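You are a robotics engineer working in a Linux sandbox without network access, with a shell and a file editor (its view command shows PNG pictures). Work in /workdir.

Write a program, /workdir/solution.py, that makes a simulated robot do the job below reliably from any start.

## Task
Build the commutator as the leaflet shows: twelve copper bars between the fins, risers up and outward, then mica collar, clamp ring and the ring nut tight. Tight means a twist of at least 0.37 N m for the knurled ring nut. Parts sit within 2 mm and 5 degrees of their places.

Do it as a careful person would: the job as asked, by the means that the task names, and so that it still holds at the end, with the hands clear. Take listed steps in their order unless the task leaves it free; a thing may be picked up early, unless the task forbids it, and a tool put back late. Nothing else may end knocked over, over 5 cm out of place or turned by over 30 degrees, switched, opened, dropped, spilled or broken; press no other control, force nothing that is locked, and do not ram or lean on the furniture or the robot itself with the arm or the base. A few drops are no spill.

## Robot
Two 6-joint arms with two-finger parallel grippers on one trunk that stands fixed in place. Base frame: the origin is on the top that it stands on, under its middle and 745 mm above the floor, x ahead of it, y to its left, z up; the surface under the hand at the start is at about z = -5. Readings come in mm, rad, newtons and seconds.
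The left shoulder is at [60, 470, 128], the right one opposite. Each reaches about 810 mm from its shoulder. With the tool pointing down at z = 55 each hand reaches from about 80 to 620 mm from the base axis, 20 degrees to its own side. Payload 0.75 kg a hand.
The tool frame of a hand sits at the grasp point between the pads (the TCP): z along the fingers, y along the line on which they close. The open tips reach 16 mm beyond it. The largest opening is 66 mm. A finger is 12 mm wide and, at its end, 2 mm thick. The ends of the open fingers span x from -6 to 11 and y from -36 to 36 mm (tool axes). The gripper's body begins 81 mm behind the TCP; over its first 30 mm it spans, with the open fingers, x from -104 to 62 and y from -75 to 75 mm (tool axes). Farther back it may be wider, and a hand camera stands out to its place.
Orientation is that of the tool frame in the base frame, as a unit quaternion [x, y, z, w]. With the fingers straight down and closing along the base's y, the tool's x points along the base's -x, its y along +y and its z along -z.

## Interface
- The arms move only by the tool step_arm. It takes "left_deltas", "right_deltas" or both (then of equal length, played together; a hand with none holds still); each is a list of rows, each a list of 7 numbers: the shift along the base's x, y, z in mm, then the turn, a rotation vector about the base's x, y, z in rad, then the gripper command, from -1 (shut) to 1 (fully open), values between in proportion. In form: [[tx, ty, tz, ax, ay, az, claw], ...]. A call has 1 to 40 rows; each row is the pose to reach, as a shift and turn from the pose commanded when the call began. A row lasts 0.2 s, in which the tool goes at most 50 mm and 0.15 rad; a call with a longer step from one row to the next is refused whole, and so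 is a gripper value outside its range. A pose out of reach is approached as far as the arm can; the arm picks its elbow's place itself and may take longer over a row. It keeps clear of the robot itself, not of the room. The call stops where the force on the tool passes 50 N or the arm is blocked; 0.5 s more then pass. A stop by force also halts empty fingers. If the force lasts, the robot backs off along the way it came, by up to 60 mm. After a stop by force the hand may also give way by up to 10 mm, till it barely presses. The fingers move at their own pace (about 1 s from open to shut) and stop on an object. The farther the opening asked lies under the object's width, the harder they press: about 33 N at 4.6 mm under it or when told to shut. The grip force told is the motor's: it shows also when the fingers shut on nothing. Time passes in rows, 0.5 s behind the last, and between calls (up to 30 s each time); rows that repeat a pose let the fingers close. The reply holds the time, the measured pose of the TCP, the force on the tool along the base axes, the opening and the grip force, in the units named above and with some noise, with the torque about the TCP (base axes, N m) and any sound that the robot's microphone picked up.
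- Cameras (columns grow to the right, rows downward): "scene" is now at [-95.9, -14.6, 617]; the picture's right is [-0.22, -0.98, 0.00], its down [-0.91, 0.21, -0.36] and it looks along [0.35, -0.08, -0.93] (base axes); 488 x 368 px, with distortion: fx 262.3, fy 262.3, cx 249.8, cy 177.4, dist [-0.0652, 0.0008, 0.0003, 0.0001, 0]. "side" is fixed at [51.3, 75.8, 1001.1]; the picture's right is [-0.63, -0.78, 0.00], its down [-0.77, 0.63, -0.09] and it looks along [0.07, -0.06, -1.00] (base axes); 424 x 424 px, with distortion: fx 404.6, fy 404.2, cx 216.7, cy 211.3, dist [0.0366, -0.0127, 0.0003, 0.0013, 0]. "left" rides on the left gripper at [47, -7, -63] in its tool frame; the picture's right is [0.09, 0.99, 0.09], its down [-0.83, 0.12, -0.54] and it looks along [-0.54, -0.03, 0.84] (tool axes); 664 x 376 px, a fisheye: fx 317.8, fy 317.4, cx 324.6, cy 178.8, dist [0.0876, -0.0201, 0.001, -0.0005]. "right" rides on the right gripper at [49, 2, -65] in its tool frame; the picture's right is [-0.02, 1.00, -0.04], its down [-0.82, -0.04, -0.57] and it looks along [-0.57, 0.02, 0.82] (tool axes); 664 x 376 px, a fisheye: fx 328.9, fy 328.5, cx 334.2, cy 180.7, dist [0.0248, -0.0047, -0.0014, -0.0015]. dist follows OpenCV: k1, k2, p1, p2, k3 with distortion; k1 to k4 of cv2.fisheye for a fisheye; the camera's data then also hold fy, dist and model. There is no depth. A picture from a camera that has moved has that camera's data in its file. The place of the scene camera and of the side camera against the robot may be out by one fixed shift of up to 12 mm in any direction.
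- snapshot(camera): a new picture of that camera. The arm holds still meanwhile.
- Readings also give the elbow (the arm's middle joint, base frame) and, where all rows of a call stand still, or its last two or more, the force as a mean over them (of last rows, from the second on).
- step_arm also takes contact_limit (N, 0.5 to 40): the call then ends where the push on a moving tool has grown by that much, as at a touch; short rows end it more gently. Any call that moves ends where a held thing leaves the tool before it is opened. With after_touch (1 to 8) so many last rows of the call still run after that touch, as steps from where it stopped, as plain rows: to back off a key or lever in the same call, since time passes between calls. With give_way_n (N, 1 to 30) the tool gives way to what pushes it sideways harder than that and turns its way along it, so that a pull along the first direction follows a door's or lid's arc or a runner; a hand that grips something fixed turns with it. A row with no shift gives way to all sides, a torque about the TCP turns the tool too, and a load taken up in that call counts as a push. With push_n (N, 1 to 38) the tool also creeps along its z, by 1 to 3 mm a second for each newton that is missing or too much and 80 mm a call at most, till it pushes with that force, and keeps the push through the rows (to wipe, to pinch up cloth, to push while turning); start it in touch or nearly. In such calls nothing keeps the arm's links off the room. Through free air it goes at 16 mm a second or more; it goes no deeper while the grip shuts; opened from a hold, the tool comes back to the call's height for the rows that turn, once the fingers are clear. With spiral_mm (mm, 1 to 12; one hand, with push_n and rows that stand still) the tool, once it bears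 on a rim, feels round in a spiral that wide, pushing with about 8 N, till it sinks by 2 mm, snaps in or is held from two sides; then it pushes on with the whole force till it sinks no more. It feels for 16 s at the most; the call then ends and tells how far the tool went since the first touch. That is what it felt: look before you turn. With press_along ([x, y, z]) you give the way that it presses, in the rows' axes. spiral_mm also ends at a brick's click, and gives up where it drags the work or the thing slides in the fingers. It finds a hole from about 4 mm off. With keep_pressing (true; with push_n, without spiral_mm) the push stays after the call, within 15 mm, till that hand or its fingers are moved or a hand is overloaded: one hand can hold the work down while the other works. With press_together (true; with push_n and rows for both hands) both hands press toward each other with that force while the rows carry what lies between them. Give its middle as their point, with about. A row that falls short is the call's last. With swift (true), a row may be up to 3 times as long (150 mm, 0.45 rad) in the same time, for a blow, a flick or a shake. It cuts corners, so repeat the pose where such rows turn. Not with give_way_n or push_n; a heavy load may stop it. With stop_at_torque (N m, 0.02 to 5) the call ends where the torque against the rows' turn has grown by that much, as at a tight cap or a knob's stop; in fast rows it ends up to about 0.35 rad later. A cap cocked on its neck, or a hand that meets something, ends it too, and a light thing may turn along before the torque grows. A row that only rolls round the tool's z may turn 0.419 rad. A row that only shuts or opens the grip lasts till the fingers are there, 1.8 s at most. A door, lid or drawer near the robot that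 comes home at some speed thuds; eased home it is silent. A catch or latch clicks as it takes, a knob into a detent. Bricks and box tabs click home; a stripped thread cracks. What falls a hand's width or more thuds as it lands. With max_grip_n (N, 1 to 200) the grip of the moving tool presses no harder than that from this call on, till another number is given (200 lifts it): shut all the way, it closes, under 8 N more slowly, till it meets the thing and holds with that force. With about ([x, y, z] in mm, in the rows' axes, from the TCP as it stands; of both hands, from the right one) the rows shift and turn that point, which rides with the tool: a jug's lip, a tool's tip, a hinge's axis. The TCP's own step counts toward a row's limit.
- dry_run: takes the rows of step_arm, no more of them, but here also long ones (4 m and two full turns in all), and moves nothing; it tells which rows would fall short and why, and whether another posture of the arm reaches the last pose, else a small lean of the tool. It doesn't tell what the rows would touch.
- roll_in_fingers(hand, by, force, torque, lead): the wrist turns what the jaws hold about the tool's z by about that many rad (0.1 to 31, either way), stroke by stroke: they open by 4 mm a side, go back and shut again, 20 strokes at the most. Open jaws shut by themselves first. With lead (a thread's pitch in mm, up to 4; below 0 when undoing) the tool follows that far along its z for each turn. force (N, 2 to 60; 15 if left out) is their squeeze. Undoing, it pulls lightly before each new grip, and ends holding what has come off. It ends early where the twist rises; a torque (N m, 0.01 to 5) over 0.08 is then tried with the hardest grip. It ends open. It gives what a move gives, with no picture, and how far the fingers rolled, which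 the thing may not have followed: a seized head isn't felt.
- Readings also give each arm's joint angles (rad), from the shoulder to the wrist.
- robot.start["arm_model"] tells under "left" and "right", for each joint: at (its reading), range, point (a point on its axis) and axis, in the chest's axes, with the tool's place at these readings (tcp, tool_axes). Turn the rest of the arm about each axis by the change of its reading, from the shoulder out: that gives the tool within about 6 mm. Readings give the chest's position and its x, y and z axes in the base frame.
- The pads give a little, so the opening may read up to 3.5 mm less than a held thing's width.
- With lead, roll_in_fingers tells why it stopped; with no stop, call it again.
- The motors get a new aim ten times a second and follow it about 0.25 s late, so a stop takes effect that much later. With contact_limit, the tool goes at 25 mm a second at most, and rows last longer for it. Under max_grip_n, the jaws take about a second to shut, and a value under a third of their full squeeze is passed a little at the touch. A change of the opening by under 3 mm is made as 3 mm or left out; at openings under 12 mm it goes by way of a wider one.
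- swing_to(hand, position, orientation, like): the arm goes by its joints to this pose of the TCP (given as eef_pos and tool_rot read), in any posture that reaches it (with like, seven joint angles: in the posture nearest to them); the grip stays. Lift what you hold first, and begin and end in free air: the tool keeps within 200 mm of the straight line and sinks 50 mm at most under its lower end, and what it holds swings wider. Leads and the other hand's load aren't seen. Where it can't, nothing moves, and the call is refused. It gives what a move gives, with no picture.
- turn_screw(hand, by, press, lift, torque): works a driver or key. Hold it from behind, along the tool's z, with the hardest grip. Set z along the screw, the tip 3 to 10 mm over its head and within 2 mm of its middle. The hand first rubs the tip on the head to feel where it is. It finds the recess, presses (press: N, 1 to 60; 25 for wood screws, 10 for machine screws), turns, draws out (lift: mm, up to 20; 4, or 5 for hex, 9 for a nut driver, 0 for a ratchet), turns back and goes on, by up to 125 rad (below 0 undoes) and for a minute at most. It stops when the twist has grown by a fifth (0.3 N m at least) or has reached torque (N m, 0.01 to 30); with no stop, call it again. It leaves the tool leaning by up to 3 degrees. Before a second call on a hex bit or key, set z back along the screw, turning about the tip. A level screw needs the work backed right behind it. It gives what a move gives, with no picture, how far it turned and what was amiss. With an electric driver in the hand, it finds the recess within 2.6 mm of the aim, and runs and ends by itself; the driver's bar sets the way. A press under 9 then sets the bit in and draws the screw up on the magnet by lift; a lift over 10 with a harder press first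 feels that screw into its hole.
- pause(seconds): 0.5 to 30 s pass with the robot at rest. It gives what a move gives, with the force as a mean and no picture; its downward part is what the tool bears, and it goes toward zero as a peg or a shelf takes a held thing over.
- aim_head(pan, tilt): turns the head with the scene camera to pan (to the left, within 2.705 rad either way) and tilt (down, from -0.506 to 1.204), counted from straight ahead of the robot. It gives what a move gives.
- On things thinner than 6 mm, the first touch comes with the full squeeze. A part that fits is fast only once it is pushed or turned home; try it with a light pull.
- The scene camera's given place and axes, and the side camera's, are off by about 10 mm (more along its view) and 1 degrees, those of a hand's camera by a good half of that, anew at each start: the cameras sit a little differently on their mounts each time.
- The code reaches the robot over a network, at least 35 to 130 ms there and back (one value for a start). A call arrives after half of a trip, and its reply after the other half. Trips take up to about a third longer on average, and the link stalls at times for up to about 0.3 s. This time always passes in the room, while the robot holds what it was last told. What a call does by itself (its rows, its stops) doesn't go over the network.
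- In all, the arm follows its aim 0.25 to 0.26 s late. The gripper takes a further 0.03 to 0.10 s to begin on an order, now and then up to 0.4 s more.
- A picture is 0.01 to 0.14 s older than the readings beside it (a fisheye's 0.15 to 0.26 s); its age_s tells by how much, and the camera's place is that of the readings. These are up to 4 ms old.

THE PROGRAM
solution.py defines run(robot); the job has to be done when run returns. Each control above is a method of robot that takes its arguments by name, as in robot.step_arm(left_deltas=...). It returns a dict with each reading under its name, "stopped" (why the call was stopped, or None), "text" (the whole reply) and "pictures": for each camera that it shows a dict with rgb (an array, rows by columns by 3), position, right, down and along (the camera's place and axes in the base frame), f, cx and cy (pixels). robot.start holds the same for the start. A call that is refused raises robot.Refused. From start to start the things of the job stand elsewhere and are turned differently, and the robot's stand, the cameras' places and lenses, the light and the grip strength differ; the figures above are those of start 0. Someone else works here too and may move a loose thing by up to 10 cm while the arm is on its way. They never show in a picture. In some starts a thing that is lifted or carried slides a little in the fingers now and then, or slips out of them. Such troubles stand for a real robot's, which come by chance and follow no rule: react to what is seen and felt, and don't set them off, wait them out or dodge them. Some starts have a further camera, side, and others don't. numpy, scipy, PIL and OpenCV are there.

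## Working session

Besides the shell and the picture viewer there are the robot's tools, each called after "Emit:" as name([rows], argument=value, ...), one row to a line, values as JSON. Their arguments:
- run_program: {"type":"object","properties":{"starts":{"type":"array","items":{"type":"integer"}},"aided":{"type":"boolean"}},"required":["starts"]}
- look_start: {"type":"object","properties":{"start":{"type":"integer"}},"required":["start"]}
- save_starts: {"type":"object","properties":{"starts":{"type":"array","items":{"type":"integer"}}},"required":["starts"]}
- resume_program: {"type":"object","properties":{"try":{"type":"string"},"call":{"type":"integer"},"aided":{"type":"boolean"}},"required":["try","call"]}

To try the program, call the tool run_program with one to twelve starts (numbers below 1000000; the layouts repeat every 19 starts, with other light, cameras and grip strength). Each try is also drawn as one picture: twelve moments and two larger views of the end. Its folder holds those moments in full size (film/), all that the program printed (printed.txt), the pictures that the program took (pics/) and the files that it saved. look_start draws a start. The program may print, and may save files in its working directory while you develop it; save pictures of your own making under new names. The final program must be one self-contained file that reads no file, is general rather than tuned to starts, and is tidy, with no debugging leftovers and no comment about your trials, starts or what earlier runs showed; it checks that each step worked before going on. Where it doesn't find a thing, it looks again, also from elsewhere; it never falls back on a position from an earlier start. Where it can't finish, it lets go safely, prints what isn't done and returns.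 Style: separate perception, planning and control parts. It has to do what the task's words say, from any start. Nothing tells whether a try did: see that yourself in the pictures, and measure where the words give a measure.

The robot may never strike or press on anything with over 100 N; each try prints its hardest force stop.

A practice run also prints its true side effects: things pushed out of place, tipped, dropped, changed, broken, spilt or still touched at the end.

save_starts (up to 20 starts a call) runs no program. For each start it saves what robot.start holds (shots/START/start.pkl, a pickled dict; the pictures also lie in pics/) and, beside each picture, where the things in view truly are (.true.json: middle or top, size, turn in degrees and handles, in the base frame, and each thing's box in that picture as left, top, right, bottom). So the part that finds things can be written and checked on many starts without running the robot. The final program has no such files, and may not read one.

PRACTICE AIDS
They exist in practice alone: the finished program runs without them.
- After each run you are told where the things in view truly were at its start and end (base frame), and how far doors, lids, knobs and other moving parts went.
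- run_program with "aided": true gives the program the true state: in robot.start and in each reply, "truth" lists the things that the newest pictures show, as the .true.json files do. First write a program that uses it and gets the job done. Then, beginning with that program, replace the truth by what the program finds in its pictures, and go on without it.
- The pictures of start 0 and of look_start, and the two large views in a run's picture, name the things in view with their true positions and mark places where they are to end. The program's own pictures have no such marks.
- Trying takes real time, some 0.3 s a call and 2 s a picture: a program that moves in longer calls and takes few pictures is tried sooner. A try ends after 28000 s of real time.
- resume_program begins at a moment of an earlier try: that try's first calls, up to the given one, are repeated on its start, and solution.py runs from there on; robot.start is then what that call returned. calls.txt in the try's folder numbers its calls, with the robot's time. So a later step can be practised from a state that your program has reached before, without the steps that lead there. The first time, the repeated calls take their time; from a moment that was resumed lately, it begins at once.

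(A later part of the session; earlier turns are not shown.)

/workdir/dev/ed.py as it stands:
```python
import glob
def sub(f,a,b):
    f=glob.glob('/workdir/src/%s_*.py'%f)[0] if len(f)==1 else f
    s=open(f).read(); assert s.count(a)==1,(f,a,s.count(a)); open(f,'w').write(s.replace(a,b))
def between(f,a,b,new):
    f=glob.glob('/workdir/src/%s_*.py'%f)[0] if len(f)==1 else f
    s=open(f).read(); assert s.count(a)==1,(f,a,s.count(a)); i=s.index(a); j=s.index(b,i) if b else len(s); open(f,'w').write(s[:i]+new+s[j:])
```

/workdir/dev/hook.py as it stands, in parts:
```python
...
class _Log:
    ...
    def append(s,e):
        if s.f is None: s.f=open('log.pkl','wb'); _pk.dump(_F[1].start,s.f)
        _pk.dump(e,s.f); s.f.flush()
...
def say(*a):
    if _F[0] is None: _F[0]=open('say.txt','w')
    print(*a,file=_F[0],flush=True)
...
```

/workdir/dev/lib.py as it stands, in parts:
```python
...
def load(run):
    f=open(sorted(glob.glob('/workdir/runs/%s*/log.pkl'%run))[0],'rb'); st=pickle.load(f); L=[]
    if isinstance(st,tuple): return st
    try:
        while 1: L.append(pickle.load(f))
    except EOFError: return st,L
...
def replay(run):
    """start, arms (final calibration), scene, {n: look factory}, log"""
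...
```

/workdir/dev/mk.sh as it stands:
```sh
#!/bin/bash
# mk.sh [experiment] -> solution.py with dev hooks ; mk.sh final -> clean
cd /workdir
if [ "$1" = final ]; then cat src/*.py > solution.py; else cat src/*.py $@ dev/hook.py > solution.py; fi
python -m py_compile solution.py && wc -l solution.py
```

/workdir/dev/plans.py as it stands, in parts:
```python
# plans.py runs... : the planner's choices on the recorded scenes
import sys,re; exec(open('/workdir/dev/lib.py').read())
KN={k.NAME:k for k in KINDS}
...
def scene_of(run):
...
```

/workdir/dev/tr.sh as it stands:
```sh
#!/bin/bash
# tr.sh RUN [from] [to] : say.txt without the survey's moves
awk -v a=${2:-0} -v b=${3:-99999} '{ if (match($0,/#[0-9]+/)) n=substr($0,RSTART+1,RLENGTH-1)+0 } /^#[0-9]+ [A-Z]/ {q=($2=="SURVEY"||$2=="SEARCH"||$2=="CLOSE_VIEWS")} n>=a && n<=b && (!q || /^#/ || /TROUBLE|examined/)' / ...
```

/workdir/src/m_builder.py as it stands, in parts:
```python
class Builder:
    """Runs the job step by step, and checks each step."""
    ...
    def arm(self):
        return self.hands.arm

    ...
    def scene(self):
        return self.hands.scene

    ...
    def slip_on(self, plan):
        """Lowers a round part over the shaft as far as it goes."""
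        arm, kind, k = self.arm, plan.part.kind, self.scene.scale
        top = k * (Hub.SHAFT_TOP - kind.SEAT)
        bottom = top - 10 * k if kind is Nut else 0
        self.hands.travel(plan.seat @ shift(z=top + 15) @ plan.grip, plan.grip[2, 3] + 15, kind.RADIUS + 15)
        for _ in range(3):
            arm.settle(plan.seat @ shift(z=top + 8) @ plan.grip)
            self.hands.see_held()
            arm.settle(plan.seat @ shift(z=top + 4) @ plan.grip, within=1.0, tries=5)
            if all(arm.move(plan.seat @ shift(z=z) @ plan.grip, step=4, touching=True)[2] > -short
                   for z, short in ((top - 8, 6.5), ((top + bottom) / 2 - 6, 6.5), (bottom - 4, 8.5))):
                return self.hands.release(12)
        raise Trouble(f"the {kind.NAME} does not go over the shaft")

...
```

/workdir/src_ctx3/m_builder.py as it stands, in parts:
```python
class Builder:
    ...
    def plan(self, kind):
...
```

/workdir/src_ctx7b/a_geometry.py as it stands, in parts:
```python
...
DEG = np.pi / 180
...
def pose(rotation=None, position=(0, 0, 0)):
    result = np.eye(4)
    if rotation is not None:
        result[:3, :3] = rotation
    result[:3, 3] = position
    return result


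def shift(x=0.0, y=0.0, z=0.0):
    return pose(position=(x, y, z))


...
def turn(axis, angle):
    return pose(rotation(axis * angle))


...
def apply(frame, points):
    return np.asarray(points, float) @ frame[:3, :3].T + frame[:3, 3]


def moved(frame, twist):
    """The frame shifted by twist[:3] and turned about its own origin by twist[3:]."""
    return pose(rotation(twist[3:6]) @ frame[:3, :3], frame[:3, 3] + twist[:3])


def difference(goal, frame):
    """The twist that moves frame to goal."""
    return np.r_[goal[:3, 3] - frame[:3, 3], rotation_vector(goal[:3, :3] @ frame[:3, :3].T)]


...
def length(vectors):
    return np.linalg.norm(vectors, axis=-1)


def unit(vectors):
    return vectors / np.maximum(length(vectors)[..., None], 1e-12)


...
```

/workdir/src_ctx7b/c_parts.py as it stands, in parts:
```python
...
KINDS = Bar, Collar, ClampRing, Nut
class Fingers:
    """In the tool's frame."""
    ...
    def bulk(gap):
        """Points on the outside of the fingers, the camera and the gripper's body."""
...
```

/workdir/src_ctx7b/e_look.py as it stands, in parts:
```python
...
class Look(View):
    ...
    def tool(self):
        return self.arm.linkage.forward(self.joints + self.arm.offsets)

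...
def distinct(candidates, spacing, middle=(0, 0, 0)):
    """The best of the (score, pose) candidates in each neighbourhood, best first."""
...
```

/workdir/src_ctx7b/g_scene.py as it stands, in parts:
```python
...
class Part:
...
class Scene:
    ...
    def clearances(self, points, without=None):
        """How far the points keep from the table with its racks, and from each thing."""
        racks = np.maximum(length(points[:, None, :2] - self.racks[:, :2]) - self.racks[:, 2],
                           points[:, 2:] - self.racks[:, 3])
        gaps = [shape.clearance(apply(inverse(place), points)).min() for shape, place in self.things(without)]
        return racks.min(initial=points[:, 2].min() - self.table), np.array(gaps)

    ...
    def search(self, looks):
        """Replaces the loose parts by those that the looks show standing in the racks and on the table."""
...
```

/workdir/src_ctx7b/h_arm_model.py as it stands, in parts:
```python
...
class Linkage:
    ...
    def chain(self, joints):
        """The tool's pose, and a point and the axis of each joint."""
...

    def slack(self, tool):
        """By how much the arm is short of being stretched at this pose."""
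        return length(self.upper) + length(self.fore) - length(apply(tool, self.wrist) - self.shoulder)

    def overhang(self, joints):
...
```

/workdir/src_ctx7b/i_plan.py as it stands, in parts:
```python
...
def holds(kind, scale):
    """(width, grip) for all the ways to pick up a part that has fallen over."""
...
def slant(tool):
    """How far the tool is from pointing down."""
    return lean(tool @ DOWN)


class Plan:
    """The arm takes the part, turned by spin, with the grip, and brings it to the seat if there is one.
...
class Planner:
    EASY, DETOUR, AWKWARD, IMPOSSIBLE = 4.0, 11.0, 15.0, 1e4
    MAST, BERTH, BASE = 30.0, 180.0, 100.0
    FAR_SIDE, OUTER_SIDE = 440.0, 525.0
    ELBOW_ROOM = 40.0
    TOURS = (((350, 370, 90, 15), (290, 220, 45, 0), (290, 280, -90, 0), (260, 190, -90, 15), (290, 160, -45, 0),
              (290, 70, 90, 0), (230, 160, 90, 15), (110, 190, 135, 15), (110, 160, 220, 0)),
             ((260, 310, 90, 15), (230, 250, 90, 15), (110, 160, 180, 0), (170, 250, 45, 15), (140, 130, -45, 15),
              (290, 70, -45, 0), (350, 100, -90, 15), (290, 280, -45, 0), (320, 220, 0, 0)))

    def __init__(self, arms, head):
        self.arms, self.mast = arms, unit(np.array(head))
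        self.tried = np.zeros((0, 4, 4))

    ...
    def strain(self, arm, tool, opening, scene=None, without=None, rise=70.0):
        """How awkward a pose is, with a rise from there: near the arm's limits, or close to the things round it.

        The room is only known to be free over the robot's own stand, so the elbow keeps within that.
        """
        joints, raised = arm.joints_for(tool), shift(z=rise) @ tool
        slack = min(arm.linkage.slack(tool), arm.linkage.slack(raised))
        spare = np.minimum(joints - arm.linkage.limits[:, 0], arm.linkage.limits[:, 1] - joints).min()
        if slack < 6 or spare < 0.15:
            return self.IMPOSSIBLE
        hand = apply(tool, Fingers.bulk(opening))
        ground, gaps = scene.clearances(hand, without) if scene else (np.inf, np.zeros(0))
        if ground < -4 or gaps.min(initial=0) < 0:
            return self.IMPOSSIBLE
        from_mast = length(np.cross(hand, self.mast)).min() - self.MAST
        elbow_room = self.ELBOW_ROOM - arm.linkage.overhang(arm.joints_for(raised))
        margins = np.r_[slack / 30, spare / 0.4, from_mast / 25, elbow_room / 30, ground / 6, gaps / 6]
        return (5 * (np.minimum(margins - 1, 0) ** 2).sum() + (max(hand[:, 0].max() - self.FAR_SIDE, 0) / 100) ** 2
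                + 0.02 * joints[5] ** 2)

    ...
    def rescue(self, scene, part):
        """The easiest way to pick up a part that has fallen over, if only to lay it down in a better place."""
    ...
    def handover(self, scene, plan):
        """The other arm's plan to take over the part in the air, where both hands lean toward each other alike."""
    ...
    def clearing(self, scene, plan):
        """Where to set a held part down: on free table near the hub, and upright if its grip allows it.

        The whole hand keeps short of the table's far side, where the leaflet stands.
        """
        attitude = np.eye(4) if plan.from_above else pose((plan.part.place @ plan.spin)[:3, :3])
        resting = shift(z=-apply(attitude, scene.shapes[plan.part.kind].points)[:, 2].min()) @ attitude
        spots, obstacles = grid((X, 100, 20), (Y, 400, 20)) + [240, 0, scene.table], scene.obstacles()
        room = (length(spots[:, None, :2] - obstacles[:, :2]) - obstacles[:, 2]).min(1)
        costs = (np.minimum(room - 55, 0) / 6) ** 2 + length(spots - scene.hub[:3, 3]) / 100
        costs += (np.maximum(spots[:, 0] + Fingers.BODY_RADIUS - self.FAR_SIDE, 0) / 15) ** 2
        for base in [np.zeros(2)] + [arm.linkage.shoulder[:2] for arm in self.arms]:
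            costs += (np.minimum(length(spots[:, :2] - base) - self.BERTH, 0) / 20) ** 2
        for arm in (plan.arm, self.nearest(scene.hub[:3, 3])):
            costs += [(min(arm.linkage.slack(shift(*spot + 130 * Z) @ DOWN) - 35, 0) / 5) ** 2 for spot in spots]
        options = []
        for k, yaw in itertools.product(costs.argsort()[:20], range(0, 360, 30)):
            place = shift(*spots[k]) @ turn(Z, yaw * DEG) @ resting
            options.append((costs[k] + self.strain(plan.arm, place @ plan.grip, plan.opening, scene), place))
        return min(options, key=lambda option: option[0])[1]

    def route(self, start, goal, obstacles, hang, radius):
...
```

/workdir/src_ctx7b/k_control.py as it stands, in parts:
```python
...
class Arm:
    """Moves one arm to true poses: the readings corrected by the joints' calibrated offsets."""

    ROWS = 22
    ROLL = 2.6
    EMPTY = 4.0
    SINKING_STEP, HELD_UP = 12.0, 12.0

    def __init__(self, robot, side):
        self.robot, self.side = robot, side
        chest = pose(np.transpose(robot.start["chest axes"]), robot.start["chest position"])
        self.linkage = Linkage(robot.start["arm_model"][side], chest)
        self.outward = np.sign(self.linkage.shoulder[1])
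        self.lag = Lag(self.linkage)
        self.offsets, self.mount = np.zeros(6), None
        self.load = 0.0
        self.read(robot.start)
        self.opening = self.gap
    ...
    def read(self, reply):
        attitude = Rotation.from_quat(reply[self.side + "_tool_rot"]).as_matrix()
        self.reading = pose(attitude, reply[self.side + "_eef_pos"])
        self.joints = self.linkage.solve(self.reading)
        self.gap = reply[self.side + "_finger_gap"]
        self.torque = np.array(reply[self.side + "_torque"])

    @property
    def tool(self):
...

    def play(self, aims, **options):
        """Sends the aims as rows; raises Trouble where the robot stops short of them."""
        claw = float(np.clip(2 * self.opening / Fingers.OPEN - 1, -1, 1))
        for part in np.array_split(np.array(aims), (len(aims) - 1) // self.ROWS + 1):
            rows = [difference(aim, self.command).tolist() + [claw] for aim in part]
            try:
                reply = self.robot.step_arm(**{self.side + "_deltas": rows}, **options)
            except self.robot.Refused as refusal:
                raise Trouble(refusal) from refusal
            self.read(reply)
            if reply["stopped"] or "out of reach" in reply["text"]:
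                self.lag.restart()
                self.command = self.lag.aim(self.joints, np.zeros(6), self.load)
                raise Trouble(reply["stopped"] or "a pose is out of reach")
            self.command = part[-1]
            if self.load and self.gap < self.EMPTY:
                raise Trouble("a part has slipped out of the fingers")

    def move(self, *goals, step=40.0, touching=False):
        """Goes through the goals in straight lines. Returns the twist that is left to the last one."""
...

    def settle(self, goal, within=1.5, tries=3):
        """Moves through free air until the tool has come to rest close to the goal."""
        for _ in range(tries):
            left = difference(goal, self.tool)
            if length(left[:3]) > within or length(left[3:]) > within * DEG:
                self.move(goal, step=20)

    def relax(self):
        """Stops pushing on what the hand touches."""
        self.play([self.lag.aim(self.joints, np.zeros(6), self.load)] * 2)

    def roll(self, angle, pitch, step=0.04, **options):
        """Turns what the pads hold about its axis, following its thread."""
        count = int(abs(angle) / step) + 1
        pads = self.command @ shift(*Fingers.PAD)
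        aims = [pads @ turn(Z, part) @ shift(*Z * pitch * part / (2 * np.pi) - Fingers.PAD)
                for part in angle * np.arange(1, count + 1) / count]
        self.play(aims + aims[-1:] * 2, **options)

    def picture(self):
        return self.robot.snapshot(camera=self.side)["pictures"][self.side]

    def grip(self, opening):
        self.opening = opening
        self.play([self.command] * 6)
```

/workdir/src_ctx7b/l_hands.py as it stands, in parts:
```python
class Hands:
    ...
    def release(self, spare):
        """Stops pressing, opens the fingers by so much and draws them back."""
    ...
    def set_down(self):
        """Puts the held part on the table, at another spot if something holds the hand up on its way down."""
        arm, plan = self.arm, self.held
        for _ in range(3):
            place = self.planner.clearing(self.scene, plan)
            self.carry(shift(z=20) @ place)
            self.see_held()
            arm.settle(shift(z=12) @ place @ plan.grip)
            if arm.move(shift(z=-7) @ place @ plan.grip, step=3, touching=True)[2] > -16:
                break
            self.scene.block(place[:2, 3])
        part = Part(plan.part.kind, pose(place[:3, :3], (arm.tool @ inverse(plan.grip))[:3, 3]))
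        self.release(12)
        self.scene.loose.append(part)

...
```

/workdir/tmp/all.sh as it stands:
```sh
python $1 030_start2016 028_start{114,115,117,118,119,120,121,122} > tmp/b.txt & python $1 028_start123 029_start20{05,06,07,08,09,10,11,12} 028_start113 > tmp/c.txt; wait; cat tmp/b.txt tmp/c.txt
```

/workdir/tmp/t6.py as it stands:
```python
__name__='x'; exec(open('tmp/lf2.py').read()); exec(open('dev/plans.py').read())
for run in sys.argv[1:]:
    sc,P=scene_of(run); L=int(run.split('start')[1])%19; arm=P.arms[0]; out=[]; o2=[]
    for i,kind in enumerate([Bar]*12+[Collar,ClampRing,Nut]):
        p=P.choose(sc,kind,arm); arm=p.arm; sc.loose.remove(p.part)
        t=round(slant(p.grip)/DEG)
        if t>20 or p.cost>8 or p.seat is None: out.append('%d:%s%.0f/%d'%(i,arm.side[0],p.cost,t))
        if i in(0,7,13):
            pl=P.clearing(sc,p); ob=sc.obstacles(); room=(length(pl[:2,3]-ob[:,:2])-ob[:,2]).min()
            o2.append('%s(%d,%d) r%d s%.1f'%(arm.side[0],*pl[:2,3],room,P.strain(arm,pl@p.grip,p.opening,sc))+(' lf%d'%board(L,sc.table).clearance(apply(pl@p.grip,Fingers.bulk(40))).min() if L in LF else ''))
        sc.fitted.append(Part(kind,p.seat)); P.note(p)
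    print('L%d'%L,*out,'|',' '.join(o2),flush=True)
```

```bash
cd /workdir && grep -l "would meet" runs/*/say.txt; grep -h "out of reach" runs/*/say.txt | grep step_arm | cut -c1-200; cat > tmp/s1.py <<'E'
__name__='x'; exec(open('dev/lib.py').read())
sc,views,look,LOG=replay('032_start38011'); st,_=load('032_start38011')
class Rb: start=st
a=Arm(Rb,'right'); c=[kw for k,kw,r,n in LOG if k=='cal'][-1]; a.offsets,a.mount=c['arms']['right']
print(a.linkage.limits.T, a.linkage.points, np.degrees(a.offsets), sc.table)
for k,kw,r,n in LOG:
    if k=='step_arm' and n in (424,428,580,578,621,623,624,611,612,589,646,647,648,649,650,651,652):
        a.read(r); T,P,A=a.linkage.chain(a.joints)
        hand=apply(T,Fingers.bulk(a.gap))
        u=unit(P[2]-P[1]); t=np.clip((hand-P[1])@u,0,length(P[2]-P[1])); d=length(hand-P[1]-t[:,None]*u).min()
        u=unit(P[4]-P[2]); t=np.clip((hand-P[2])@u,0,length(P[4]-P[2])-60); d2=length(hand-P[2]-t[:,None]*u).min()
        print(n,a.joints.round(2),'tcp',T[:3,3].round(),'wrist',P[4].round(),'elbow',P[2].round(),'d upper %.0f fore %.0f'%(d,d2),'base %.0f'%length(hand[:,:2]-P[1][:2]).min(),'lowest %.1f'%hand[:,2].min(), 'y',T[:3,1].round(2))
E
python tmp/s1.py; sed -n 1,110p src/g_scene.py
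```

```text
runs/032_start38011/say.txt
   #424 step_arm ["right hand out of reach, approached as far as the arm can: row 15 (row 15: the arm would meet the robot's body; short by 4.0 mm and 0.0 rad)"]
   #428 step_arm ["right hand out of reach, approached as far as the arm can: row 7 (row 7: the arm would meet the robot's body; short by 7.0 mm and 0.0 rad)"]
   #580 step_arm ["right hand out of reach, approached as far as the arm can: row 4 (row 4: the arm would meet the robot's body; short by 3.0 mm and 0.017 rad)"]
[[-3.054 -1.815  0.035 -3.054 -1.833 -3.054]
 [ 3.054  1.222  3.107  3.054  2.199  3.054]] [[  60.047 -469.694   80.1  ]
 [  60.047 -469.694  128.1  ]
 [ 113.541 -406.189  422.5  ]
 [ 242.125 -253.676  436.9  ]
 [ 306.418 -177.469  444.   ]
 [ 304.918 -179.17   339.3  ]] [-0.372 -0.077  0.21   0.254 -1.081 -1.207] -10.093661465858435
424 [ 0.04 -0.27  2.73  0.98  0.95 -2.63] tcp [ 223. -329.   53.] wrist [ 225. -463.  200.] elbow [  36. -471.  433.] d upper 119 fore 155 base 114 lowest 30.5 y [-0.93 -0.28 -0.25]
428 [-0.02 -0.27  2.71  0.94  0.99 -2.64] tcp [ 227. -339.   55.] wrist [ 230. -474.  203.] elbow [  39. -469.  433.] d upper 116 fore 153 base 114 lowest 33.2 y [-0.93 -0.28 -0.24]
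578 [ 0.54 -0.44  2.73  0.35  0.58  1.51] tcp [ 221. -328.   41.] wrist [ 190. -391.  229.] elbow [  -4. -508.  425.] d upper 117 fore 170 base 108 lowest 21.2 y [0.92 0.29 0.25]
580 [ 0.57 -0.39  2.77  0.44  0.45  1.42] tcp [ 222. -323.   26.] wrist [ 185. -390.  211.] elbow [  12. -501.  429.] d upper 128 fore 174 base 110 lowest 6.0 y [0.91 0.3  0.29]
589 [0.62 0.45 1.97 0.2  1.5  0.2 ] tcp [ 237. -295.    7.] wrist [ 372. -249.  147.] elbow [ 211. -363.  372.] d upper 204 fore 124 base 219 lowest -11.4 y [-0.31  0.95 -0.01]
611 [ 0.8  -0.09  2.44 -0.02  0.82  0.48] tcp [ 231. -298.   22.] wrist [ 232. -294.  222.] elbow [  83. -447.  432.] d upper 161 fore 162 base 159 lowest 5.7 y [-0.32  0.95 -0.02]
612 [ 0.8  -0.05  2.45 -0.02  0.76  0.48] tcp [ 231. -298.   10.] wrist [ 232. -293.  210.] elbow [  91. -438.  431.] d upper 164 fore 164 base 160 lowest -6.7 y [-0.32  0.95 -0.02]
621 [ 0.63 -0.27  2.74  0.46  0.38  1.45] tcp [ 224. -308.   12.] wrist [ 192. -372.  199.] elbow [  42. -483.  433.] d upper 141 fore 176 base 119 lowest -7.8 y [0.92 0.31 0.26]
623 [ 0.63 -0.27  2.74  0.47  0.39  1.43] tcp [ 224. -309.   12.] wrist [ 193. -373.  198.] elbow [  42. -483.  433.] d upper 141 fore 176 base 119 lowest -7.9 y [0.92 0.3  0.25]
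624 [ 0.63 -0.27  2.74  0.47  0.39  1.43] tcp [ 221. -309.   12.] wrist [ 192. -374.  199.] elbow [  41. -484.  433.] d upper 139 fore 176 base 117 lowest -7.4 y [0.92 0.31 0.25]
646 [ 0.6  -0.34  2.72  0.4   0.49 -1.64] tcp [ 221. -316.   25.] wrist [ 194. -378.  213.] elbow [  24. -494.  431.] d upper 129 fore 173 base 114 lowest 3.4 y [-0.93 -0.3  -0.23]
647 [ 0.58 -0.34  2.72  0.41  0.5  -1.67] tcp [ 223. -316.   27.] wrist [ 196. -380.  215.] elbow [  22. -495.  431.] d upper 130 fore 172 base 116 lowest 6.0 y [-0.93 -0.29 -0.23]
648 [ 0.59 -0.34  2.72  0.41  0.5  -1.66] tcp [ 223. -316.   26.] wrist [ 196. -379.  214.] elbow [  23. -494.  431.] d upper 129 fore 173 base 115 lowest 5.0 y [-0.93 -0.29 -0.23]
650 [ 0.59 -0.26  2.71  0.49  0.45 -1.74] tcp [ 224. -309.   13.] wrist [ 202. -374.  201.] elbow [  45. -480.  433.] d upper 140 fore 174 base 121 lowest -7.9 y [-0.93 -0.31 -0.21]
651 [ 0.59 -0.26  2.71  0.48  0.45 -1.72] tcp [ 224. -310.   13.] wrist [ 202. -374.  201.] elbow [  45. -480.  433.] d upper 140 fore 174 base 120 lowest -7.8 y [-0.93 -0.29 -0.21]
652 [ 0.59 -0.26  2.71  0.49  0.45 -1.74] tcp [ 224. -310.   13.] wrist [ 202. -374.  201.] elbow [  45. -480.  433.] d upper 140 fore 174 base 121 lowest -7.9 y [-0.93 -0.3  -0.21]
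# ======================================================================================
# Perception: what stands where
# ======================================================================================


class Part:
    def __init__(self, kind, place, score=1.0):
        self.kind, self.place, self.score = kind, place, score

    @property
    def middle(self):
        return apply(self.place, self.kind.middle())

    @property
    def fallen(self):
        return lean(self.place) > 12 * DEG

    def sits_on(self, seat):
        """The nut counts as soon as it rests on its thread."""
        off = inverse(seat) @ self.place
        return (length(off[:2, 3]) < 3 and abs(off[2, 3]) < (12 if self.kind is Nut else 4.5) and lean(off) < 6 * DEG
                and (self.kind is not Bar or abs(heading(off)) < 8 * DEG))


class Scene:
    """The hub with what is fitted to it, the loose parts where they were last seen, and where one was lost."""

    TILES = grid((X, 330, Look.TILE), (Y, 540, Look.TILE)) + [270, 0, 0]

    def __init__(self, hub, scale):
        self.hub, self.scale = hub, scale
        self.table = hub[2, 3] + Hub.TABLE * scale
        self.shapes = {kind: kind.shape().scaled(scale) for kind in (Hub, *KINDS)}
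        self.resting = {**self.shapes, Bar: Bar.shape(Bar.POCKET).scaled(scale)}
        self.loose, self.fitted = [], []
        self.racks = np.zeros((0, 4))
        self.lost = None

    def seats(self, kind):
        """The free places for a kind of part."""
        if kind is Bar:
            seats = [self.hub @ turn(Z, 2 * np.pi * k / Hub.SLOTS) @ shift(Hub.SEAT * self.scale)
                     for k in range(Hub.SLOTS)]
        else:
            seats = [self.hub @ shift(z=kind.SEAT * self.scale)]
        taken = [part.place for part in self.fitted if part.kind is kind]
        return [seat for seat in seats if all(length(seat[:2, 3] - place[:2, 3]) > 10 for place in taken)]

    def parts(self, kind):
        return [part for part in self.loose if part.kind is kind]

    def lacks(self, kind):
        return len(self.parts(kind)) < len(self.seats(kind))

    def in_rack(self, part):
        return part.kind is Bar and abs(part.place[2, 3] - self.table - Bar.POCKET_FLOOR) < 3.3

    def things(self, without=None):
        """The hub and the parts as (shape, pose) pairs."""
        parts = [Part(Hub, self.hub)] + self.fitted + self.loose
        return [(self.shapes[part.kind], part.place) for part in parts if part is not without]

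    def obstacles(self):
        """Upright cylinders round everything: x, y, radius and top."""
        k = self.scale
        rows = [[*self.hub[:2, 3], radius * k, self.hub[2, 3] + top * k] for radius, top in
                ((1.3 * Hub.PLATE, Hub.PLATE_TOP), (Hub.CUP_OUT, Hub.FIN_TOP), (Hub.SHAFT, Hub.SHAFT_TOP))]
        for part in self.fitted + self.loose:
            points = apply(part.place, self.shapes[part.kind].points)
            rows.append([*part.middle[:2], length(points[:, :2] - part.middle[:2]).max(), points[:, 2].max()])
        return np.vstack([rows, self.racks])

    def clearances(self, points, without=None):
        """How far the points keep from the table with its racks, and from each thing."""
        racks = np.maximum(length(points[:, None, :2] - self.racks[:, :2]) - self.racks[:, 2],
                           points[:, 2:] - self.racks[:, 3])
        gaps = [shape.clearance(apply(inverse(place), points)).min() for shape, place in self.things(without)]
        return racks.min(initial=points[:, 2].min() - self.table), np.array(gaps)

    # ------------------------------------------------------------------------------ parts that stand upright

    def candidates(self, kind, looks, attitudes, height):
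        """Places at that height over the table where one of the looks shows something like the part."""
        shape, count = self.resting[kind], len(self.seats(kind))
        tiles = self.TILES + Z * (self.table + height)
        body = (grid((X, 10, 10), (Y, 10, 10))[:, None] + kind.body()[::3]).reshape(-1, 3)
        found = []
        for look in looks:
            likely = look.shows(tiles[:, None] + shape.points[::10], 0.4)
            likely &= look.share(look.colours[kind.COLOUR], tiles[:, None] + body) > 0.03
            likely &= (length(tiles - self.hub[:3, 3]) > 70) | (height > Hub.FIN_TOP)
            found += distinct(look.scan(shape, attitudes, tiles[likely]), 20)[:count + 2]
        return [place for _, place in distinct(found, 15, 20 * X)[:3 * count + 3]]

    def judged(self, kind, place, looks, tilt=0.02):
        """The part at about that place, scored by its edges and colour in the nearest looks."""
        shape = self.resting[kind]
        looks = [look for look in looks if look.shows(apply(place, shape.points)[None], 0.7)[0]]
        looks = sorted(looks, key=lambda look: look.distance(place[:3, 3]))[:4]
        if not looks:
            return Part(kind, place, 0.0)
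        fits = [look.find(shape, place, [2, 2, 2, tilt, tilt, 0.1 if kind is Bar else 0.001]) for look in looks]
        colour = np.mean([look.share(look.colours[kind.COLOUR], apply(fit.place, kind.body())[None])
                          for look, fit in zip(looks, fits)])
        score = sum(fit.score for fit in fits) / (len(fits) + 0.2) * min(1, 0.5 + colour)
        return Part(kind, pose(fits[0].place[:3, :3], np.mean([fit.place[:3, 3] for fit in fits], axis=0)), score)

    def search(self, looks):
        """Replaces the loose parts by those that the looks show standing in the racks and on the table."""
        found = []
```

```bash
cd /workdir && cat > tmp/s2.py <<'E'
import glob,re,numpy as np
A=[];B=[]
for f in glob.glob('runs/0[23]*/say.txt'):
    for l in open(f):
        m=re.search(r'#(\d+) . move.*left \[(.*?)\] F \[(.*?)\] gap (\S+) Tz \S+ (T?)',l)
        if m:
            F=eval('['+m[3]+']'); (B if m[5] else A).append((F[2],np.linalg.norm(F),f[5:19],int(m[1]),m[2]))
print(len(A),np.percentile([a[0] for a in A],[50,90,99,99.9]))
for a in sorted(A)[-14:]: print(a)
print(len(B),np.percentile([a[1] for a in B],[50,90,99,99.9]))
for a in sorted(B,key=lambda a:a[1])[-14:]: print(a)
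E
python tmp/s2.py; grep -n "def distinct" -A12 src/*.py; cat > tmp/s3.py <<'E'
__name__='x'; exec(open('dev/plans.py').read())
sc,P=scene_of('032_start38011')
import time
part=Part(Bar,shift(240,-320,sc.table+10.5)@turn(Z,0.3)@turn(X,-np.pi/2)@turn(Z,-15*DEG))
print(apply(part.place,sc.shapes[Bar].points)[:,2].min()-sc.table)
t=time.time(); p=P.rescue(sc,part); print(time.time()-t,p.cost,p.from_above,p.from_below)
t=time.time(); pl=P.clearing(sc,p); print(time.time()-t)
E
python tmp/s3.py
```

```text
9772 [-1.3     3.1     4.1     9.1496]
(4.7, np.float64(5.041825066382213), '029_start2008/', 359, '-0.6 -0.1 -0.5 -0.1  0.   0.1')
(4.8, np.float64(4.952776998815916), '029_start2007/', 230, '-1.5  1.6  0.3  0.   0.   0.4')
(8.5, np.float64(12.357184145265457), '030_start31004', 218, '-0.2 -1.6 -3.7  0.1 -0.  -0.3')
(8.6, np.float64(8.749857141690942), '029_start2008/', 383, '-0.5  1.  -0.9  0.1 -0.1  0.4')
(11.0, np.float64(14.853282465502364), '030_start31004', 219, '-0.3 -1.5 -3.7  0.1 -0.  -0.3')
(11.4, np.float64(11.664475984801031), '028_start119/s', 266, '-1.2  1.2 -2.4  0.1 -0.2  0.1')
(11.9, np.float64(15.616977940690061), '030_start31004', 220, '-0.3 -1.5 -3.8  0.1 -0.  -0.3')
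(13.8, np.float64(14.626346091898688), '028_start119/s', 267, '-1.2  1.2 -2.4  0.1 -0.2  0.1')
(15.9, np.float64(16.131026005806326), '032_start38003', 393, ' 0.4  1.  -3.4 -0.   0.  -0.1')
(16.0, np.float64(16.89733706830754), '032_start38011', 651, '-0.6 -0.7 -2.2 -0.1  0.   0.2')
(17.4, np.float64(19.807321878537742), '032_start38003', 394, ' 0.2  0.7 -3.4 -0.1  0.1  0.3')
(17.8, np.float64(19.09162119884008), '032_start38011', 652, '-0.7 -0.6 -2.2 -0.1  0.2 -0.1')
(32.4, np.float64(36.71307668937595), '032_start38011', 622, '-1.   0.5 -2.4 -0.4  0.1  0.1')
(39.1, np.float64(45.91753477703262), '032_start38011', 623, '-0.9  0.5 -2.3 -0.2  0.1  0.3')
2983 [ 4.70850295 13.47990842 18.68102119 34.36613742]
(23.2, np.float64(23.35743992821131), '032_start38011', 543, ' 1.4  1.3 -5.7  0.3 -0.5 -0.3')
(23.0, np.float64(23.379905902291394), '032_start38011', 403, '-0.6  0.7 -6.1 -0.1  0.1 -0.3')
(23.5, np.float64(23.67910471280534), '032_start38011', 445, '-0.4 -0.3 -6.3 -0.5 -0.1 -0.3')
(24.2, np.float64(24.350359340264365), '032_start38011', 459, '-0.6 -0.7 -6.4 -0.1 -0.1 -0.3')
(17.5, np.float64(25.02438810440727), '032_start38011', 650, '-0.5 -0.9 -2.2 -0.   0.3 -0.6')
(27.9, np.float64(27.951744131627994), '032_start38011', 557, '-0.3  0.7 -5.8  0.1  0.  -0.2')
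(21.9, np.float64(28.6541445518794), '032_start38011', 621, '-0.8  0.3 -2.6  0.1  0.5 -0. ')
(30.4, np.float64(31.760667499282818), '032_start38011', 389, ' 0.3  0.1 -6.6 -0.1  0.2  0.2')
(31.2, np.float64(32.21630022209254), '032_start38011', 375, '-1.1 -0.5 -6.5 -0.1  0.1 -0.2')
(33.4, np.float64(34.31632264681051), '032_start38011', 639, '-1.  -0.1 -6.7 -0.1 -0.1  0.2')
(33.0, np.float64(34.35942374371258), '032_start38011', 417, '-0.3  0.4 -7.2  0.   0.2 -0.2')
(33.6, np.float64(34.73240561780886), '032_start38011', 573, ' 0.  -0.6 -6.6 -0.1  0.3 -0.2')
(29.8, np.float64(35.424850034968394), '030_start31004', 221, ' -3.9   3.5 -23.1   1.2   1.    1. ')
(35.8, np.float64(37.56341305046707), '032_start38011', 612, '-1.  -0.  -7.   0.   0.  -0.1')
src/e_look.py:83:def distinct(candidates, spacing, middle=(0, 0, 0)):
src/e_look.py-84-    """The best of the (score, pose) candidates in each neighbourhood, best first."""
src/e_look.py-85-    kept = []
src/e_look.py-86-    for score, frame in sorted(candidates, key=lambda candidate: -candidate[0]):
src/e_look.py-87-        if all(length(apply(frame, middle) - apply(other, middle)) > spacing for _, other in kept):
src/e_look.py-88-            kept.append((score, frame))
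src/e_look.py-89-    return kept
src/e_look.py-90-
src/e_look.py-91-
src/e_look.py-92-def all_attitudes(spins, step=15 * DEG):
src/e_look.py-93-    """Turns that point a shape's z every way, each with so many spins about it."""
src/e_look.py-94-    attitudes = []
src/e_look.py-95-    for tilt in np.arange(0, np.pi + step / 2, step):
0.21758026544772058
0.16844820976257324 11.916089148868249 False False
0.4756584167480469
```

```bash
cd /workdir && cat > tmp/s3.py <<'E'
__name__='x'; exec(open('dev/plans.py').read())
sc,P=scene_of('032_start38011')
sc.loose=[p for p in sc.loose if p.kind is not Bar]
Planner.DETOUR=100
for name,att in (('side',turn(X,-np.pi/2)@turn(Z,-15*DEG)),('other side',turn(X,np.pi/2)@turn(Z,15*DEG)),('riser up',turn(Y,-np.pi/2)),('riser down',turn(Y,(90-17)*DEG)),('head',turn(Y,np.pi))):
  rest=shift(z=-apply(att,sc.shapes[Bar].points)[:,2].min())@att
  for xy in ((240,-320),(300,-200)):
    o=[]
    for yaw in range(0,360,45):
        p=P.rescue(sc,Part(Bar,shift(*xy,sc.table)@turn(Z,yaw*DEG)@rest))
        o.append('%.1f%s%d/%d'%(p.cost,'A' if p.from_above else 'B',slant(p.grip)/DEG+.5,slant(p.pick)/DEG))
    print(name,xy,*o, 'ho %.1f'%(P.handover(sc,p).cost if p.from_below else 0),'ground %.1f'%sc.clearances(apply(p.pick,Fingers.bulk(p.opening)))[0])
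E
python tmp/s3.py; dev/tr.sh 032_start38011 642 692 | grep -v "^ #... step_arm" | cut -c1-130
```

```text
side (240, -320) 15.8B130/42 8.1B105/21 6.4B105/21 6.3B105/21 6.4B105/21 6.4B105/21 6.5B105/21 11.2B105/21 ho 0.0 ground -0.3
side (300, -200) 9.5B105/21 6.7B105/21 6.8B105/21 6.6B105/21 6.7B105/21 6.7B105/21 10.1B105/21 18.2B130/42 ho 0.1 ground -1.1
other side (240, -320) 6.5B105/21 21.6B105/21 13.0B105/21 6.7B105/21 6.5B105/21 6.4B105/21 6.4B105/21 6.3B105/21 ho 0.1 ground 0.2
other side (300, -200) 6.6B105/21 6.7B105/21 6.9B105/21 6.9B105/21 7.0B105/21 12.3B105/21 18.1B130/42 6.6B105/21 ho 0.1 ground 0.2
riser up (240, -320) 1.2B105/14 1.2B105/14 1.2B105/14 1.4B105/14 3.9B105/14 4.3B105/14 2.1B105/14 1.2B105/14 ho 0.0 ground 6.5
riser up (300, -200) 1.5B105/14 1.5B105/14 1.5B105/14 1.5B105/14 1.7B105/14 2.9B105/14 1.5B105/14 1.7B105/14 ho 0.0 ground 6.5
riser down (240, -320) 2.3A45/28 2.3A45/28 2.3A45/28 2.3A45/28 4.0B105/32 4.0B105/32 2.3A45/28 2.3A45/28 ho 0.0 ground 9.0
riser down (300, -200) 2.7A45/28 6.5A45/28 5.6A45/28 9.6B105/32 2.6A45/28 4.3B105/32 3.7A45/28 3.6A45/28 ho 0.0 ground 8.1
head (240, -320) 1.6B160/20 1.6B160/20 1.6B160/20 1.6B160/20 1.6B160/20 1.6B160/20 1.6B160/20 1.6B160/20 ho 0.1 ground 23.0
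head (300, -200) 1.8B160/20 1.8B160/20 1.8B160/20 1.8B160/20 1.8B160/20 1.8B160/20 1.8B160/20 1.8B160/20 ho 0.0 ground 32.3
 #642 r move [232.9 -296.7 31.9] left [-0.6 -0.7 -0.3 -0.1 -0.2 -0.] F [-0.1, -1.2, -5.2] gap 59.9 
#642 CHOOSE copper bar 
 plan right 18.5 [240.9 -320. 0.1 -17.8 54.5 18.1] lean 90 tilt 105 slant 21 width 15.9 31 roll -1.72 RESCUE
#642 TAKE 
 #644 r move [221.9 -323.3 43.7] left [0.2 0.4 -0.6 0. -0.1 -0.1] F [-0.8, 1.7, 3.0] gap 35.9 
 #645 find 386 score 0.75 sight 108 [240.4 -319.2 0.4 -17.9 54.4 18.2] vs exp [-0.1 -0.4 0.8 0.3 -0.1 0.7]
 #646 r move [224.9 -316.6 26.5] left [0.6 -0.3 1.5 0.2 0. 0.1] F [0.7, -2.5, 1.9] gap 31.0 
 #647 r move [224.9 -316.6 26.5] left [-1.4 -0.2 -1.1 -0.3 0.1 0.2] F [-0.1, 0.9, -3.8] gap 31.0 
 #648 r move [224.9 -316.6 26.5] left [-1. -0.1 -0. -0.1 -0.1 0.4] F [3.6, -1.7, 0.9] gap 31.0 
 #649 find 386 score 0.67 sight 134 [239.9 -319.1 -0.2 -17.8 54.5 18.] vs exp [-0.6 0.5 0.3 0.5 0.2 1.3]
 #650 r move [227. -311.3 11.3] left [-0.5 -0.9 -2.2 -0. 0.3 -0.6] F [-9.1, -15.4, 17.5] gap 31.6 T
 #651 r move [227. -311.3 11.3] left [-0.6 -0.7 -2.2 -0.1 0. 0.2] F [-0.6, -5.4, 16.0] gap 31.3 
 #652 r move [227. -311.3 11.3] left [-0.7 -0.6 -2.2 -0.1 0.2 -0.1] F [-5.4, -4.3, 17.8] gap 31.4 
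 #653 grip [0] gap 15.1 pad [224.6 -311. 0.6]
 #654 r move [222.3 -311.9 33.7] left [-0.3 0.5 1.8 0.2 0. -0.1] F [0.4, -0.7, -6.1] gap 15.1 
#654 HAND_OVER
 #656 r move [277.1 -19. 243.8] left [-0.6 -1.3 0.4 -0.1 -0.3 -0.] F [-4.0, -5.8, -3.0] gap 15.1 
 #658 l move [287.6 57.6 287.1] left [2.9 0.3 0.7 0.1 0.6 0.4] F [-4.6, 6.4, -4.0] gap 35.8 
 #659 find 386 score 0.55 sight 160 [283.7 -21.4 226.2 0.8 45.6 -1.3] vs exp [-0.8 -3.4 -1.1 -0.5 0.6 -0.6]
 #660 l move [287.5 33.7 272.] left [1.9 1.3 -0.3 0.3 -0.1 0.5] F [-4.4, 4.7, -2.2] gap 35.8 
 #661 l move [287.5 33.7 272.] left [-0.9 0.6 -1.8 0.1 0.3 -0.2] F [2.6, -2.7, -2.4] gap 35.8 
 #662 l move [287.5 33.7 272.] left [0.4 -1. 1.8 -0.3 0.1 0.1] F [5.9, -7.3, 2.0] gap 35.8 
 #663 find 386 score 0.52 sight 186 [284.4 -21.9 226.1 0.3 45.5 -0.2] vs exp [0.7 -0.1 -0.4 0.2 -0.6 1.]
 #664 l move [287.5 20.5 262.3] left [-0.9 -0.1 1. 0.2 -0.1 -0.1] F [-4.5, 7.4, -2.2] gap 35.8 T
 #665 grip [0] gap 17.6 pad [287.9 13.5 252.2]
#665 RELEASE 
 #667 grip [27.] gap 27.1 pad [277.8 -11. 234.1]
 #668 r move [278. -35.6 256.3] left [0.7 0.3 -0.9 -0.1 0.3 -0.] F [5.0, 7.7, 2.5] gap 27.1 
 #669 r move [277.3 -84.1 293.] left [0.1 0.9 -0.2 -0.2 -0. 0.] F [5.0, 5.6, 2.5] gap 27.1 
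 #671 r move [340. -370. 200.] left [-0. 0.4 0.3 0.3 -0.3 -0.2] F [4.8, 3.0, 0.9] gap 27.1 
#671 SET_DOWN
 #674 l move [342.2 2.8 64.8] left [-1.4 -1. 1.8 -0. 0. -0.1] F [-0.4, 0.2, 2.7] gap 17.6 
#674 SEE_HELD
 #675 find 494 score 0.52 sight 187 [341.8 1.3 7.4 -0.2 -0.4 89.8] vs exp [0.3 -0.5 -0.6 -0.2 -0.4 -0.3]
 #676 l move [341.9 2.9 57.4] left [-1.7 1. -3.8 0.3 0.2 0.1] F [6.1, -8.9, 0.4] gap 17.6 
 #677 l move [341.9 2.9 57.4] left [-0.3 -0.9 1.1 -0.2 -0.1 0.2] F [3.5, -5.3, -0.1] gap 17.6 
 #678 l move [341.9 2.9 38.4] left [-0.6 -0.6 -6.8 0. 0.1 -0.1] F [0.4, -0.1, 8.1] gap 17.6 T
#678 RELEASE 
 #680 grip [30.] gap 29.6 pad [339.5 3.2 34.1]
 #681 l move [342.6 3.4 67.1] left [-0.5 0.1 0.1 -0.2 0. 0.1] F [1.4, -1.0, -3.8] gap 29.6 
#681 CHOOSE copper bar 
 plan right 6.75 [340.7 0.5 -10.3 0. 0. 90.] lean 0 tilt 0 slant 0 width 18.6 35 roll -2.08 -> [246.8 -46.9 13.4 0. 0. -31.5] 0.15
#681 TAKE 
 #683 l move [340. 370. 200.] left [1. 0.5 -0.6 0.1 0.1 -0.2] F [7.1, -3.4, 1.6] gap 29.6 
 #686 r move [337.7 3.3 80.3] left [0.3 -1. 0.4 -0. 0.1 0.1] F [-4.1, -8.7, 0.2] gap 36.1 
 #687 find 386 score 0.70 sight 166 [339.2 -0.1 -9.9 0.8 0.1 89.6] vs exp [-0.6 1.5 0.4 0.8 0.1 -0.4]
 #688 r move [337.2 2.8 61.7] left [-1.2 -0.5 -0.4 0.1 0.3 -0.2] F [0.3, 1.8, 3.1] gap 36.1 
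 #689 find 386 score 0.73 sight 188 [338.9 0. -10. 0.8 0. 89.8] vs exp [0.2 0.3 -0. 0. -0.1 0.2]
 #690 r move [336.7 2.8 45.7] left [-0.3 -0.3 0.4 0.2 -0.1 -0.1] F [-0.1, -0.4, 2.4] gap 36.1 T
 #691 grip [0] gap 17.8 pad [338.8 3.6 33.5]
 #692 r move [336.1 3.7 66.6] left [-1.3 -1.8 2.1 0.1 -0.1 -0.1] F [1.4, 2.7, -5.1] gap 17.8 
#692 INSERT_BAR 
```

```bash
cd /workdir && cat > tmp/ed8.py <<'E'
exec(open('dev/ed.py').read())
sub('k','''    SINKING_STEP, HELD_UP = 12.0, 12.0
''','''    SINKING_STEP, HELD_UP = 12.0, 12.0
    ROW_SHIFT, ROW_TURN = 49.0, 0.147
    BEARING = 10.0
''')
sub('k','''        self.torque = np.array(reply[self.side + "_torque"])
''','''        self.torque = np.array(reply[self.side + "_torque"])
        self.bears = reply[self.side + "_wrist_force"][2] > self.BEARING
''')
sub('k','''    def play(self, aims, **options):
        """Sends the aims as rows; raises Trouble where the robot stops short of them."""
        claw = float(np.clip(2 * self.opening / Fingers.OPEN - 1, -1, 1))
''','''    def within_rows(self, aims):
        """Yields the aims, with more between them where a step would be too long for a row."""
        for start, end in zip([self.command] + aims, aims):
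            way = difference(end, start)
            count = int(max(length(way[:3]) / self.ROW_SHIFT, length(way[3:]) / self.ROW_TURN)) + 1
            yield from (moved(start, way * k / count) for k in range(1, count))
            yield end

    def play(self, aims, **options):
        """Sends the aims as rows; raises Trouble where the robot stops short of them."""
        aims = list(self.within_rows(aims))
        claw = float(np.clip(2 * self.opening / Fingers.OPEN - 1, -1, 1))
''')
between('k','    def settle(','    def relax(','''    def settle(self, goal, within=1.5, tries=3):
        """Moves until the tool has come to rest close to the goal, or just over something that is in its way."""
        for _ in range(tries):
            left = difference(goal, self.tool)
            if self.bears and left[2] < 0:
                self.move(shift(z=1) @ self.tool, touching=True)
                break
            if length(left[:3]) > within or length(left[3:]) > within * DEG:
                self.move(goal, step=20)

    def touch_down(self, goal):
        """Sinks to the goal and a little beyond, until the hand bears on something. Returns its height over it."""
        for depth in (1, 4, 7):
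            if not self.bears:
                self.move(shift(z=-depth) @ goal, step=3, touching=True)
        return self.tool[2, 3] - goal[2, 3]

    def feel_down(self, goal, short):
        """Sinks toward the goal, circling where the load catches on a rim. Tells whether it got so close to it."""
        for radius in (0, 2, 3):
            angles = np.linspace(0, 2 * np.pi, 4 * radius, endpoint=False)
            circle = [shift(radius * np.cos(angle), radius * np.sin(angle)) @ goal for angle in angles]
            if self.move(*circle, goal, step=4, touching=True)[2] > -short:
                return True
        return False

''')
sub('l','''            if arm.move(shift(z=-7) @ place @ plan.grip, step=3, touching=True)[2] > -16:
''','''            if arm.touch_down(place @ plan.grip) < 9:
''')
sub('m','''            if all(arm.move(plan.seat @ shift(z=z) @ plan.grip, step=4, touching=True)[2] > -short
                   for z, short in ((top - 8, 6.5), ((top + bottom) / 2 - 6, 6.5), (bottom - 4, 8.5))):
                return self.hands.release(12)
''','''            if all(arm.feel_down(plan.seat @ shift(z=z) @ plan.grip, short)
                   for z, short in ((top - 8, 6.5), (min(top - 11, bottom + 10), 6.5), (bottom - 4, 8.5))):
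                return self.hands.release(12)
            arm.move(plan.seat @ shift(z=top + 8) @ plan.grip, step=8, touching=True)
''')
sub('i','''        The whole hand keeps short of the table's far side, where the leaflet stands.
''','''        Otherwise it is laid so that it is easy to take in a better grip.
        The whole hand keeps short of the table's far side, where the leaflet stands.
''')
sub('i','''        for k, yaw in itertools.product(costs.argsort()[:20], range(0, 360, 30)):
            place = shift(*spots[k]) @ turn(Z, yaw * DEG) @ resting
            options.append((costs[k] + self.strain(plan.arm, place @ plan.grip, plan.opening, scene), place))
        return min(options, key=lambda option: option[0])[1]
''','''        for yaw in range(0, 360, 30):
            places = {k: shift(*spots[k]) @ turn(Z, yaw * DEG) @ resting for k in costs.argsort()[:20]}
            options += distinct([(-costs[k] - self.strain(plan.arm, place @ plan.grip, plan.opening, scene), place)
                                 for k, place in places.items()], 50)[:2]
        if not plan.from_above:
            options = [(merit - self.rescue(scene, Part(kind, place)).cost, place) for merit, place in options]
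        return max(options, key=lambda option: option[0])[1]
''')
sub('i','''        attitude = np.eye(4) if plan.from_above else pose((plan.part.place @ plan.spin)[:3, :3])
        resting = shift(z=-apply(attitude, scene.shapes[plan.part.kind].points)[:, 2].min()) @ attitude
''','''        kind = plan.part.kind
        attitude = np.eye(4) if plan.from_above else pose((plan.part.place @ plan.spin)[:3, :3])
        resting = shift(z=-apply(attitude, scene.shapes[kind].points)[:, 2].min()) @ attitude
''')
sub('i','''        margins = np.r_[slack / 30, spare / 0.4, from_mast / 25, elbow_room / 30, ground / 6, gaps / 6]
''','''        unfolded = arm.linkage.span(tool) - self.FOLDED
        margins = np.r_[slack / 30, unfolded / 30, spare / 0.4, from_mast / 25, elbow_room / 30, ground / 6, gaps / 6]
''')
sub('i','    ELBOW_ROOM = 40.0\n','    ELBOW_ROOM, FOLDED = 40.0, 190.0\n')
sub('h','''    def slack(self, tool):
        """By how much the arm is short of being stretched at this pose."""
        return length(self.upper) + length(self.fore) - length(apply(tool, self.wrist) - self.shoulder)
''','''    def span(self, tool):
        """From the shoulder to the wrist."""
        return length(apply(tool, self.wrist) - self.shoulder)

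    def slack(self, tool):
        """By how much the arm is short of being stretched at this pose."""
        return length(self.upper) + length(self.fore) - self.span(tool)
''')
E
bash tmp/all.sh tmp/t6.py > tmp/before.txt; python tmp/ed8.py && dev/mk.sh && bash tmp/all.sh tmp/t6.py > tmp/after.txt; diff tmp/before.txt tmp/after.txt; cat >> tmp/s3.py <<'E'
Planner.DETOUR=11
for kind,att in ((Bar,turn(X,-np.pi/2)@turn(Z,-15*DEG)),(Bar,turn(X,np.pi/2)@turn(Z,15*DEG))):
  rest=shift(z=-apply(att,sc.shapes[kind].points)[:,2].min())@att
  for yaw in range(0,360,90):
    p=P.rescue(sc,Part(kind,shift(100,-210,sc.table)@turn(Z,yaw*DEG)@rest))
    if not(p.from_above or p.from_below):
        t=time.time(); pl=P.clearing(sc,p); q=P.rescue(sc,Part(kind,pl)); print(yaw,pl[:2,3],'%.1f s'%(time.time()-t),q.cost,q.from_below,P.strain(p.arm,pl@p.grip,p.opening,sc))
print([(Plan(P.arms[0],Part(k,np.eye(4)),np.eye(4),g,w).from_above or Plan(P.arms[0],Part(k,np.eye(4)),np.eye(4),g,w).from_below)*1 for k in KINDS[1:] for w,g in holds(k,1)])
E
python tmp/s3.py
```

```text
2129 solution.py
side (240, -320) 30.0B105/21 10.7B105/21 6.4B105/21 6.3B105/21 6.4B105/21 6.4B105/21 6.5B105/21 11.2B105/21 ho 0.0 ground -0.3
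side (300, -200) 9.5B105/21 6.7B105/21 6.8B105/21 6.6B105/21 6.7B105/21 6.7B105/21 10.1B105/21 18.2B130/42 ho 0.1 ground -1.1
other side (240, -320) 6.5B105/21 27.6B105/21 18.6B105/21 6.7B105/21 6.5B105/21 6.4B105/21 6.4B105/21 6.3B105/21 ho 0.1 ground 0.2
other side (300, -200) 6.6B105/21 6.7B105/21 6.9B105/21 6.9B105/21 7.0B105/21 12.3B105/21 18.1B130/42 6.6B105/21 ho 0.1 ground 0.2
riser up (240, -320) 1.2B105/14 1.2B105/14 1.2B105/14 1.4B105/14 3.9B105/14 4.4B105/14 2.1B105/14 1.2B105/14 ho 0.0 ground 6.5
riser up (300, -200) 1.5B105/14 1.5B105/14 1.5B105/14 1.5B105/14 1.7B105/14 2.9B105/14 1.5B105/14 1.7B105/14 ho 0.0 ground 6.5
riser down (240, -320) 2.3A45/28 2.3A45/28 2.3A45/28 2.3A45/28 4.0B105/32 4.0B105/32 4.0B105/32 2.3A45/28 ho 0.0 ground 9.0
riser down (300, -200) 2.7A45/28 6.5A45/28 5.6A45/28 9.6B105/32 2.6A45/28 4.3B105/32 3.7A45/28 3.6A45/28 ho 0.0 ground 8.1
head (240, -320) 1.6B160/20 1.6B160/20 1.6B160/20 1.6B160/20 1.6B160/20 1.6B160/20 1.6B160/20 1.6B160/20 ho 0.1 ground 23.0
head (300, -200) 1.8B160/20 1.8B160/20 1.8B160/20 1.8B160/20 1.8B160/20 1.8B160/20 1.8B160/20 1.8B160/20 ho 0.0 ground 32.3
[np.int64(1), np.int64(1), np.int64(1), np.int64(1), np.int64(1), np.int64(1), np.int64(1), np.int64(1), np.int64(1), np.int64(1), np.int64(1), np.int64(1), np.int64(1), np.int64(1), np.int64(1), np.int64(1), np.int64(1), np.int64(1), np.int64(1), np.int64(1), np.int64(1), np.int64(1), np.int64(1), np.int64(1), np.int64(1), np.int64(1), np.int64(1), np.int64(1), np.int64(1), np.int64(1), np.int64(1), np.int64(1), np.int64(1), np.int64(1), np.int64(1), np.int64(1), np.int64(1), np.int64(1), np.int64(1)]
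```

```bash
cd /workdir && cat > dev/e12.py <<'E'
REPLAY=('032_start38015',363)
_so=Builder.slip_on
def _slip(self,plan):
    if plan.part.kind is not ClampRing: return _so(self,plan)
    rel=self.hands.release; seat=plan.seat; arm=self.arm
    def fake(s):
        print('  in at',arm.robot.n); arm.relax(); arm.move(shift(z=50)@arm.tool,step=6)
    self.hands.release=fake
    for o in ((0,0),(0,0),(2,0),(0,2),(-2,0),(0,-2),(2.2,2.2),(-2.2,-2.2),(-2.2,2.2)):
        plan.seat=shift(*o)@seat; print(o,arm.robot.n)
        try: _so(self,plan)
        except Trouble as t: print(t)
    plan.seat=seat; self.hands.release=rel
    return _so(self,plan)
Builder.slip_on=_slip
E
dev/mk.sh dev/e12.py
```

```text
2144 solution.py
```

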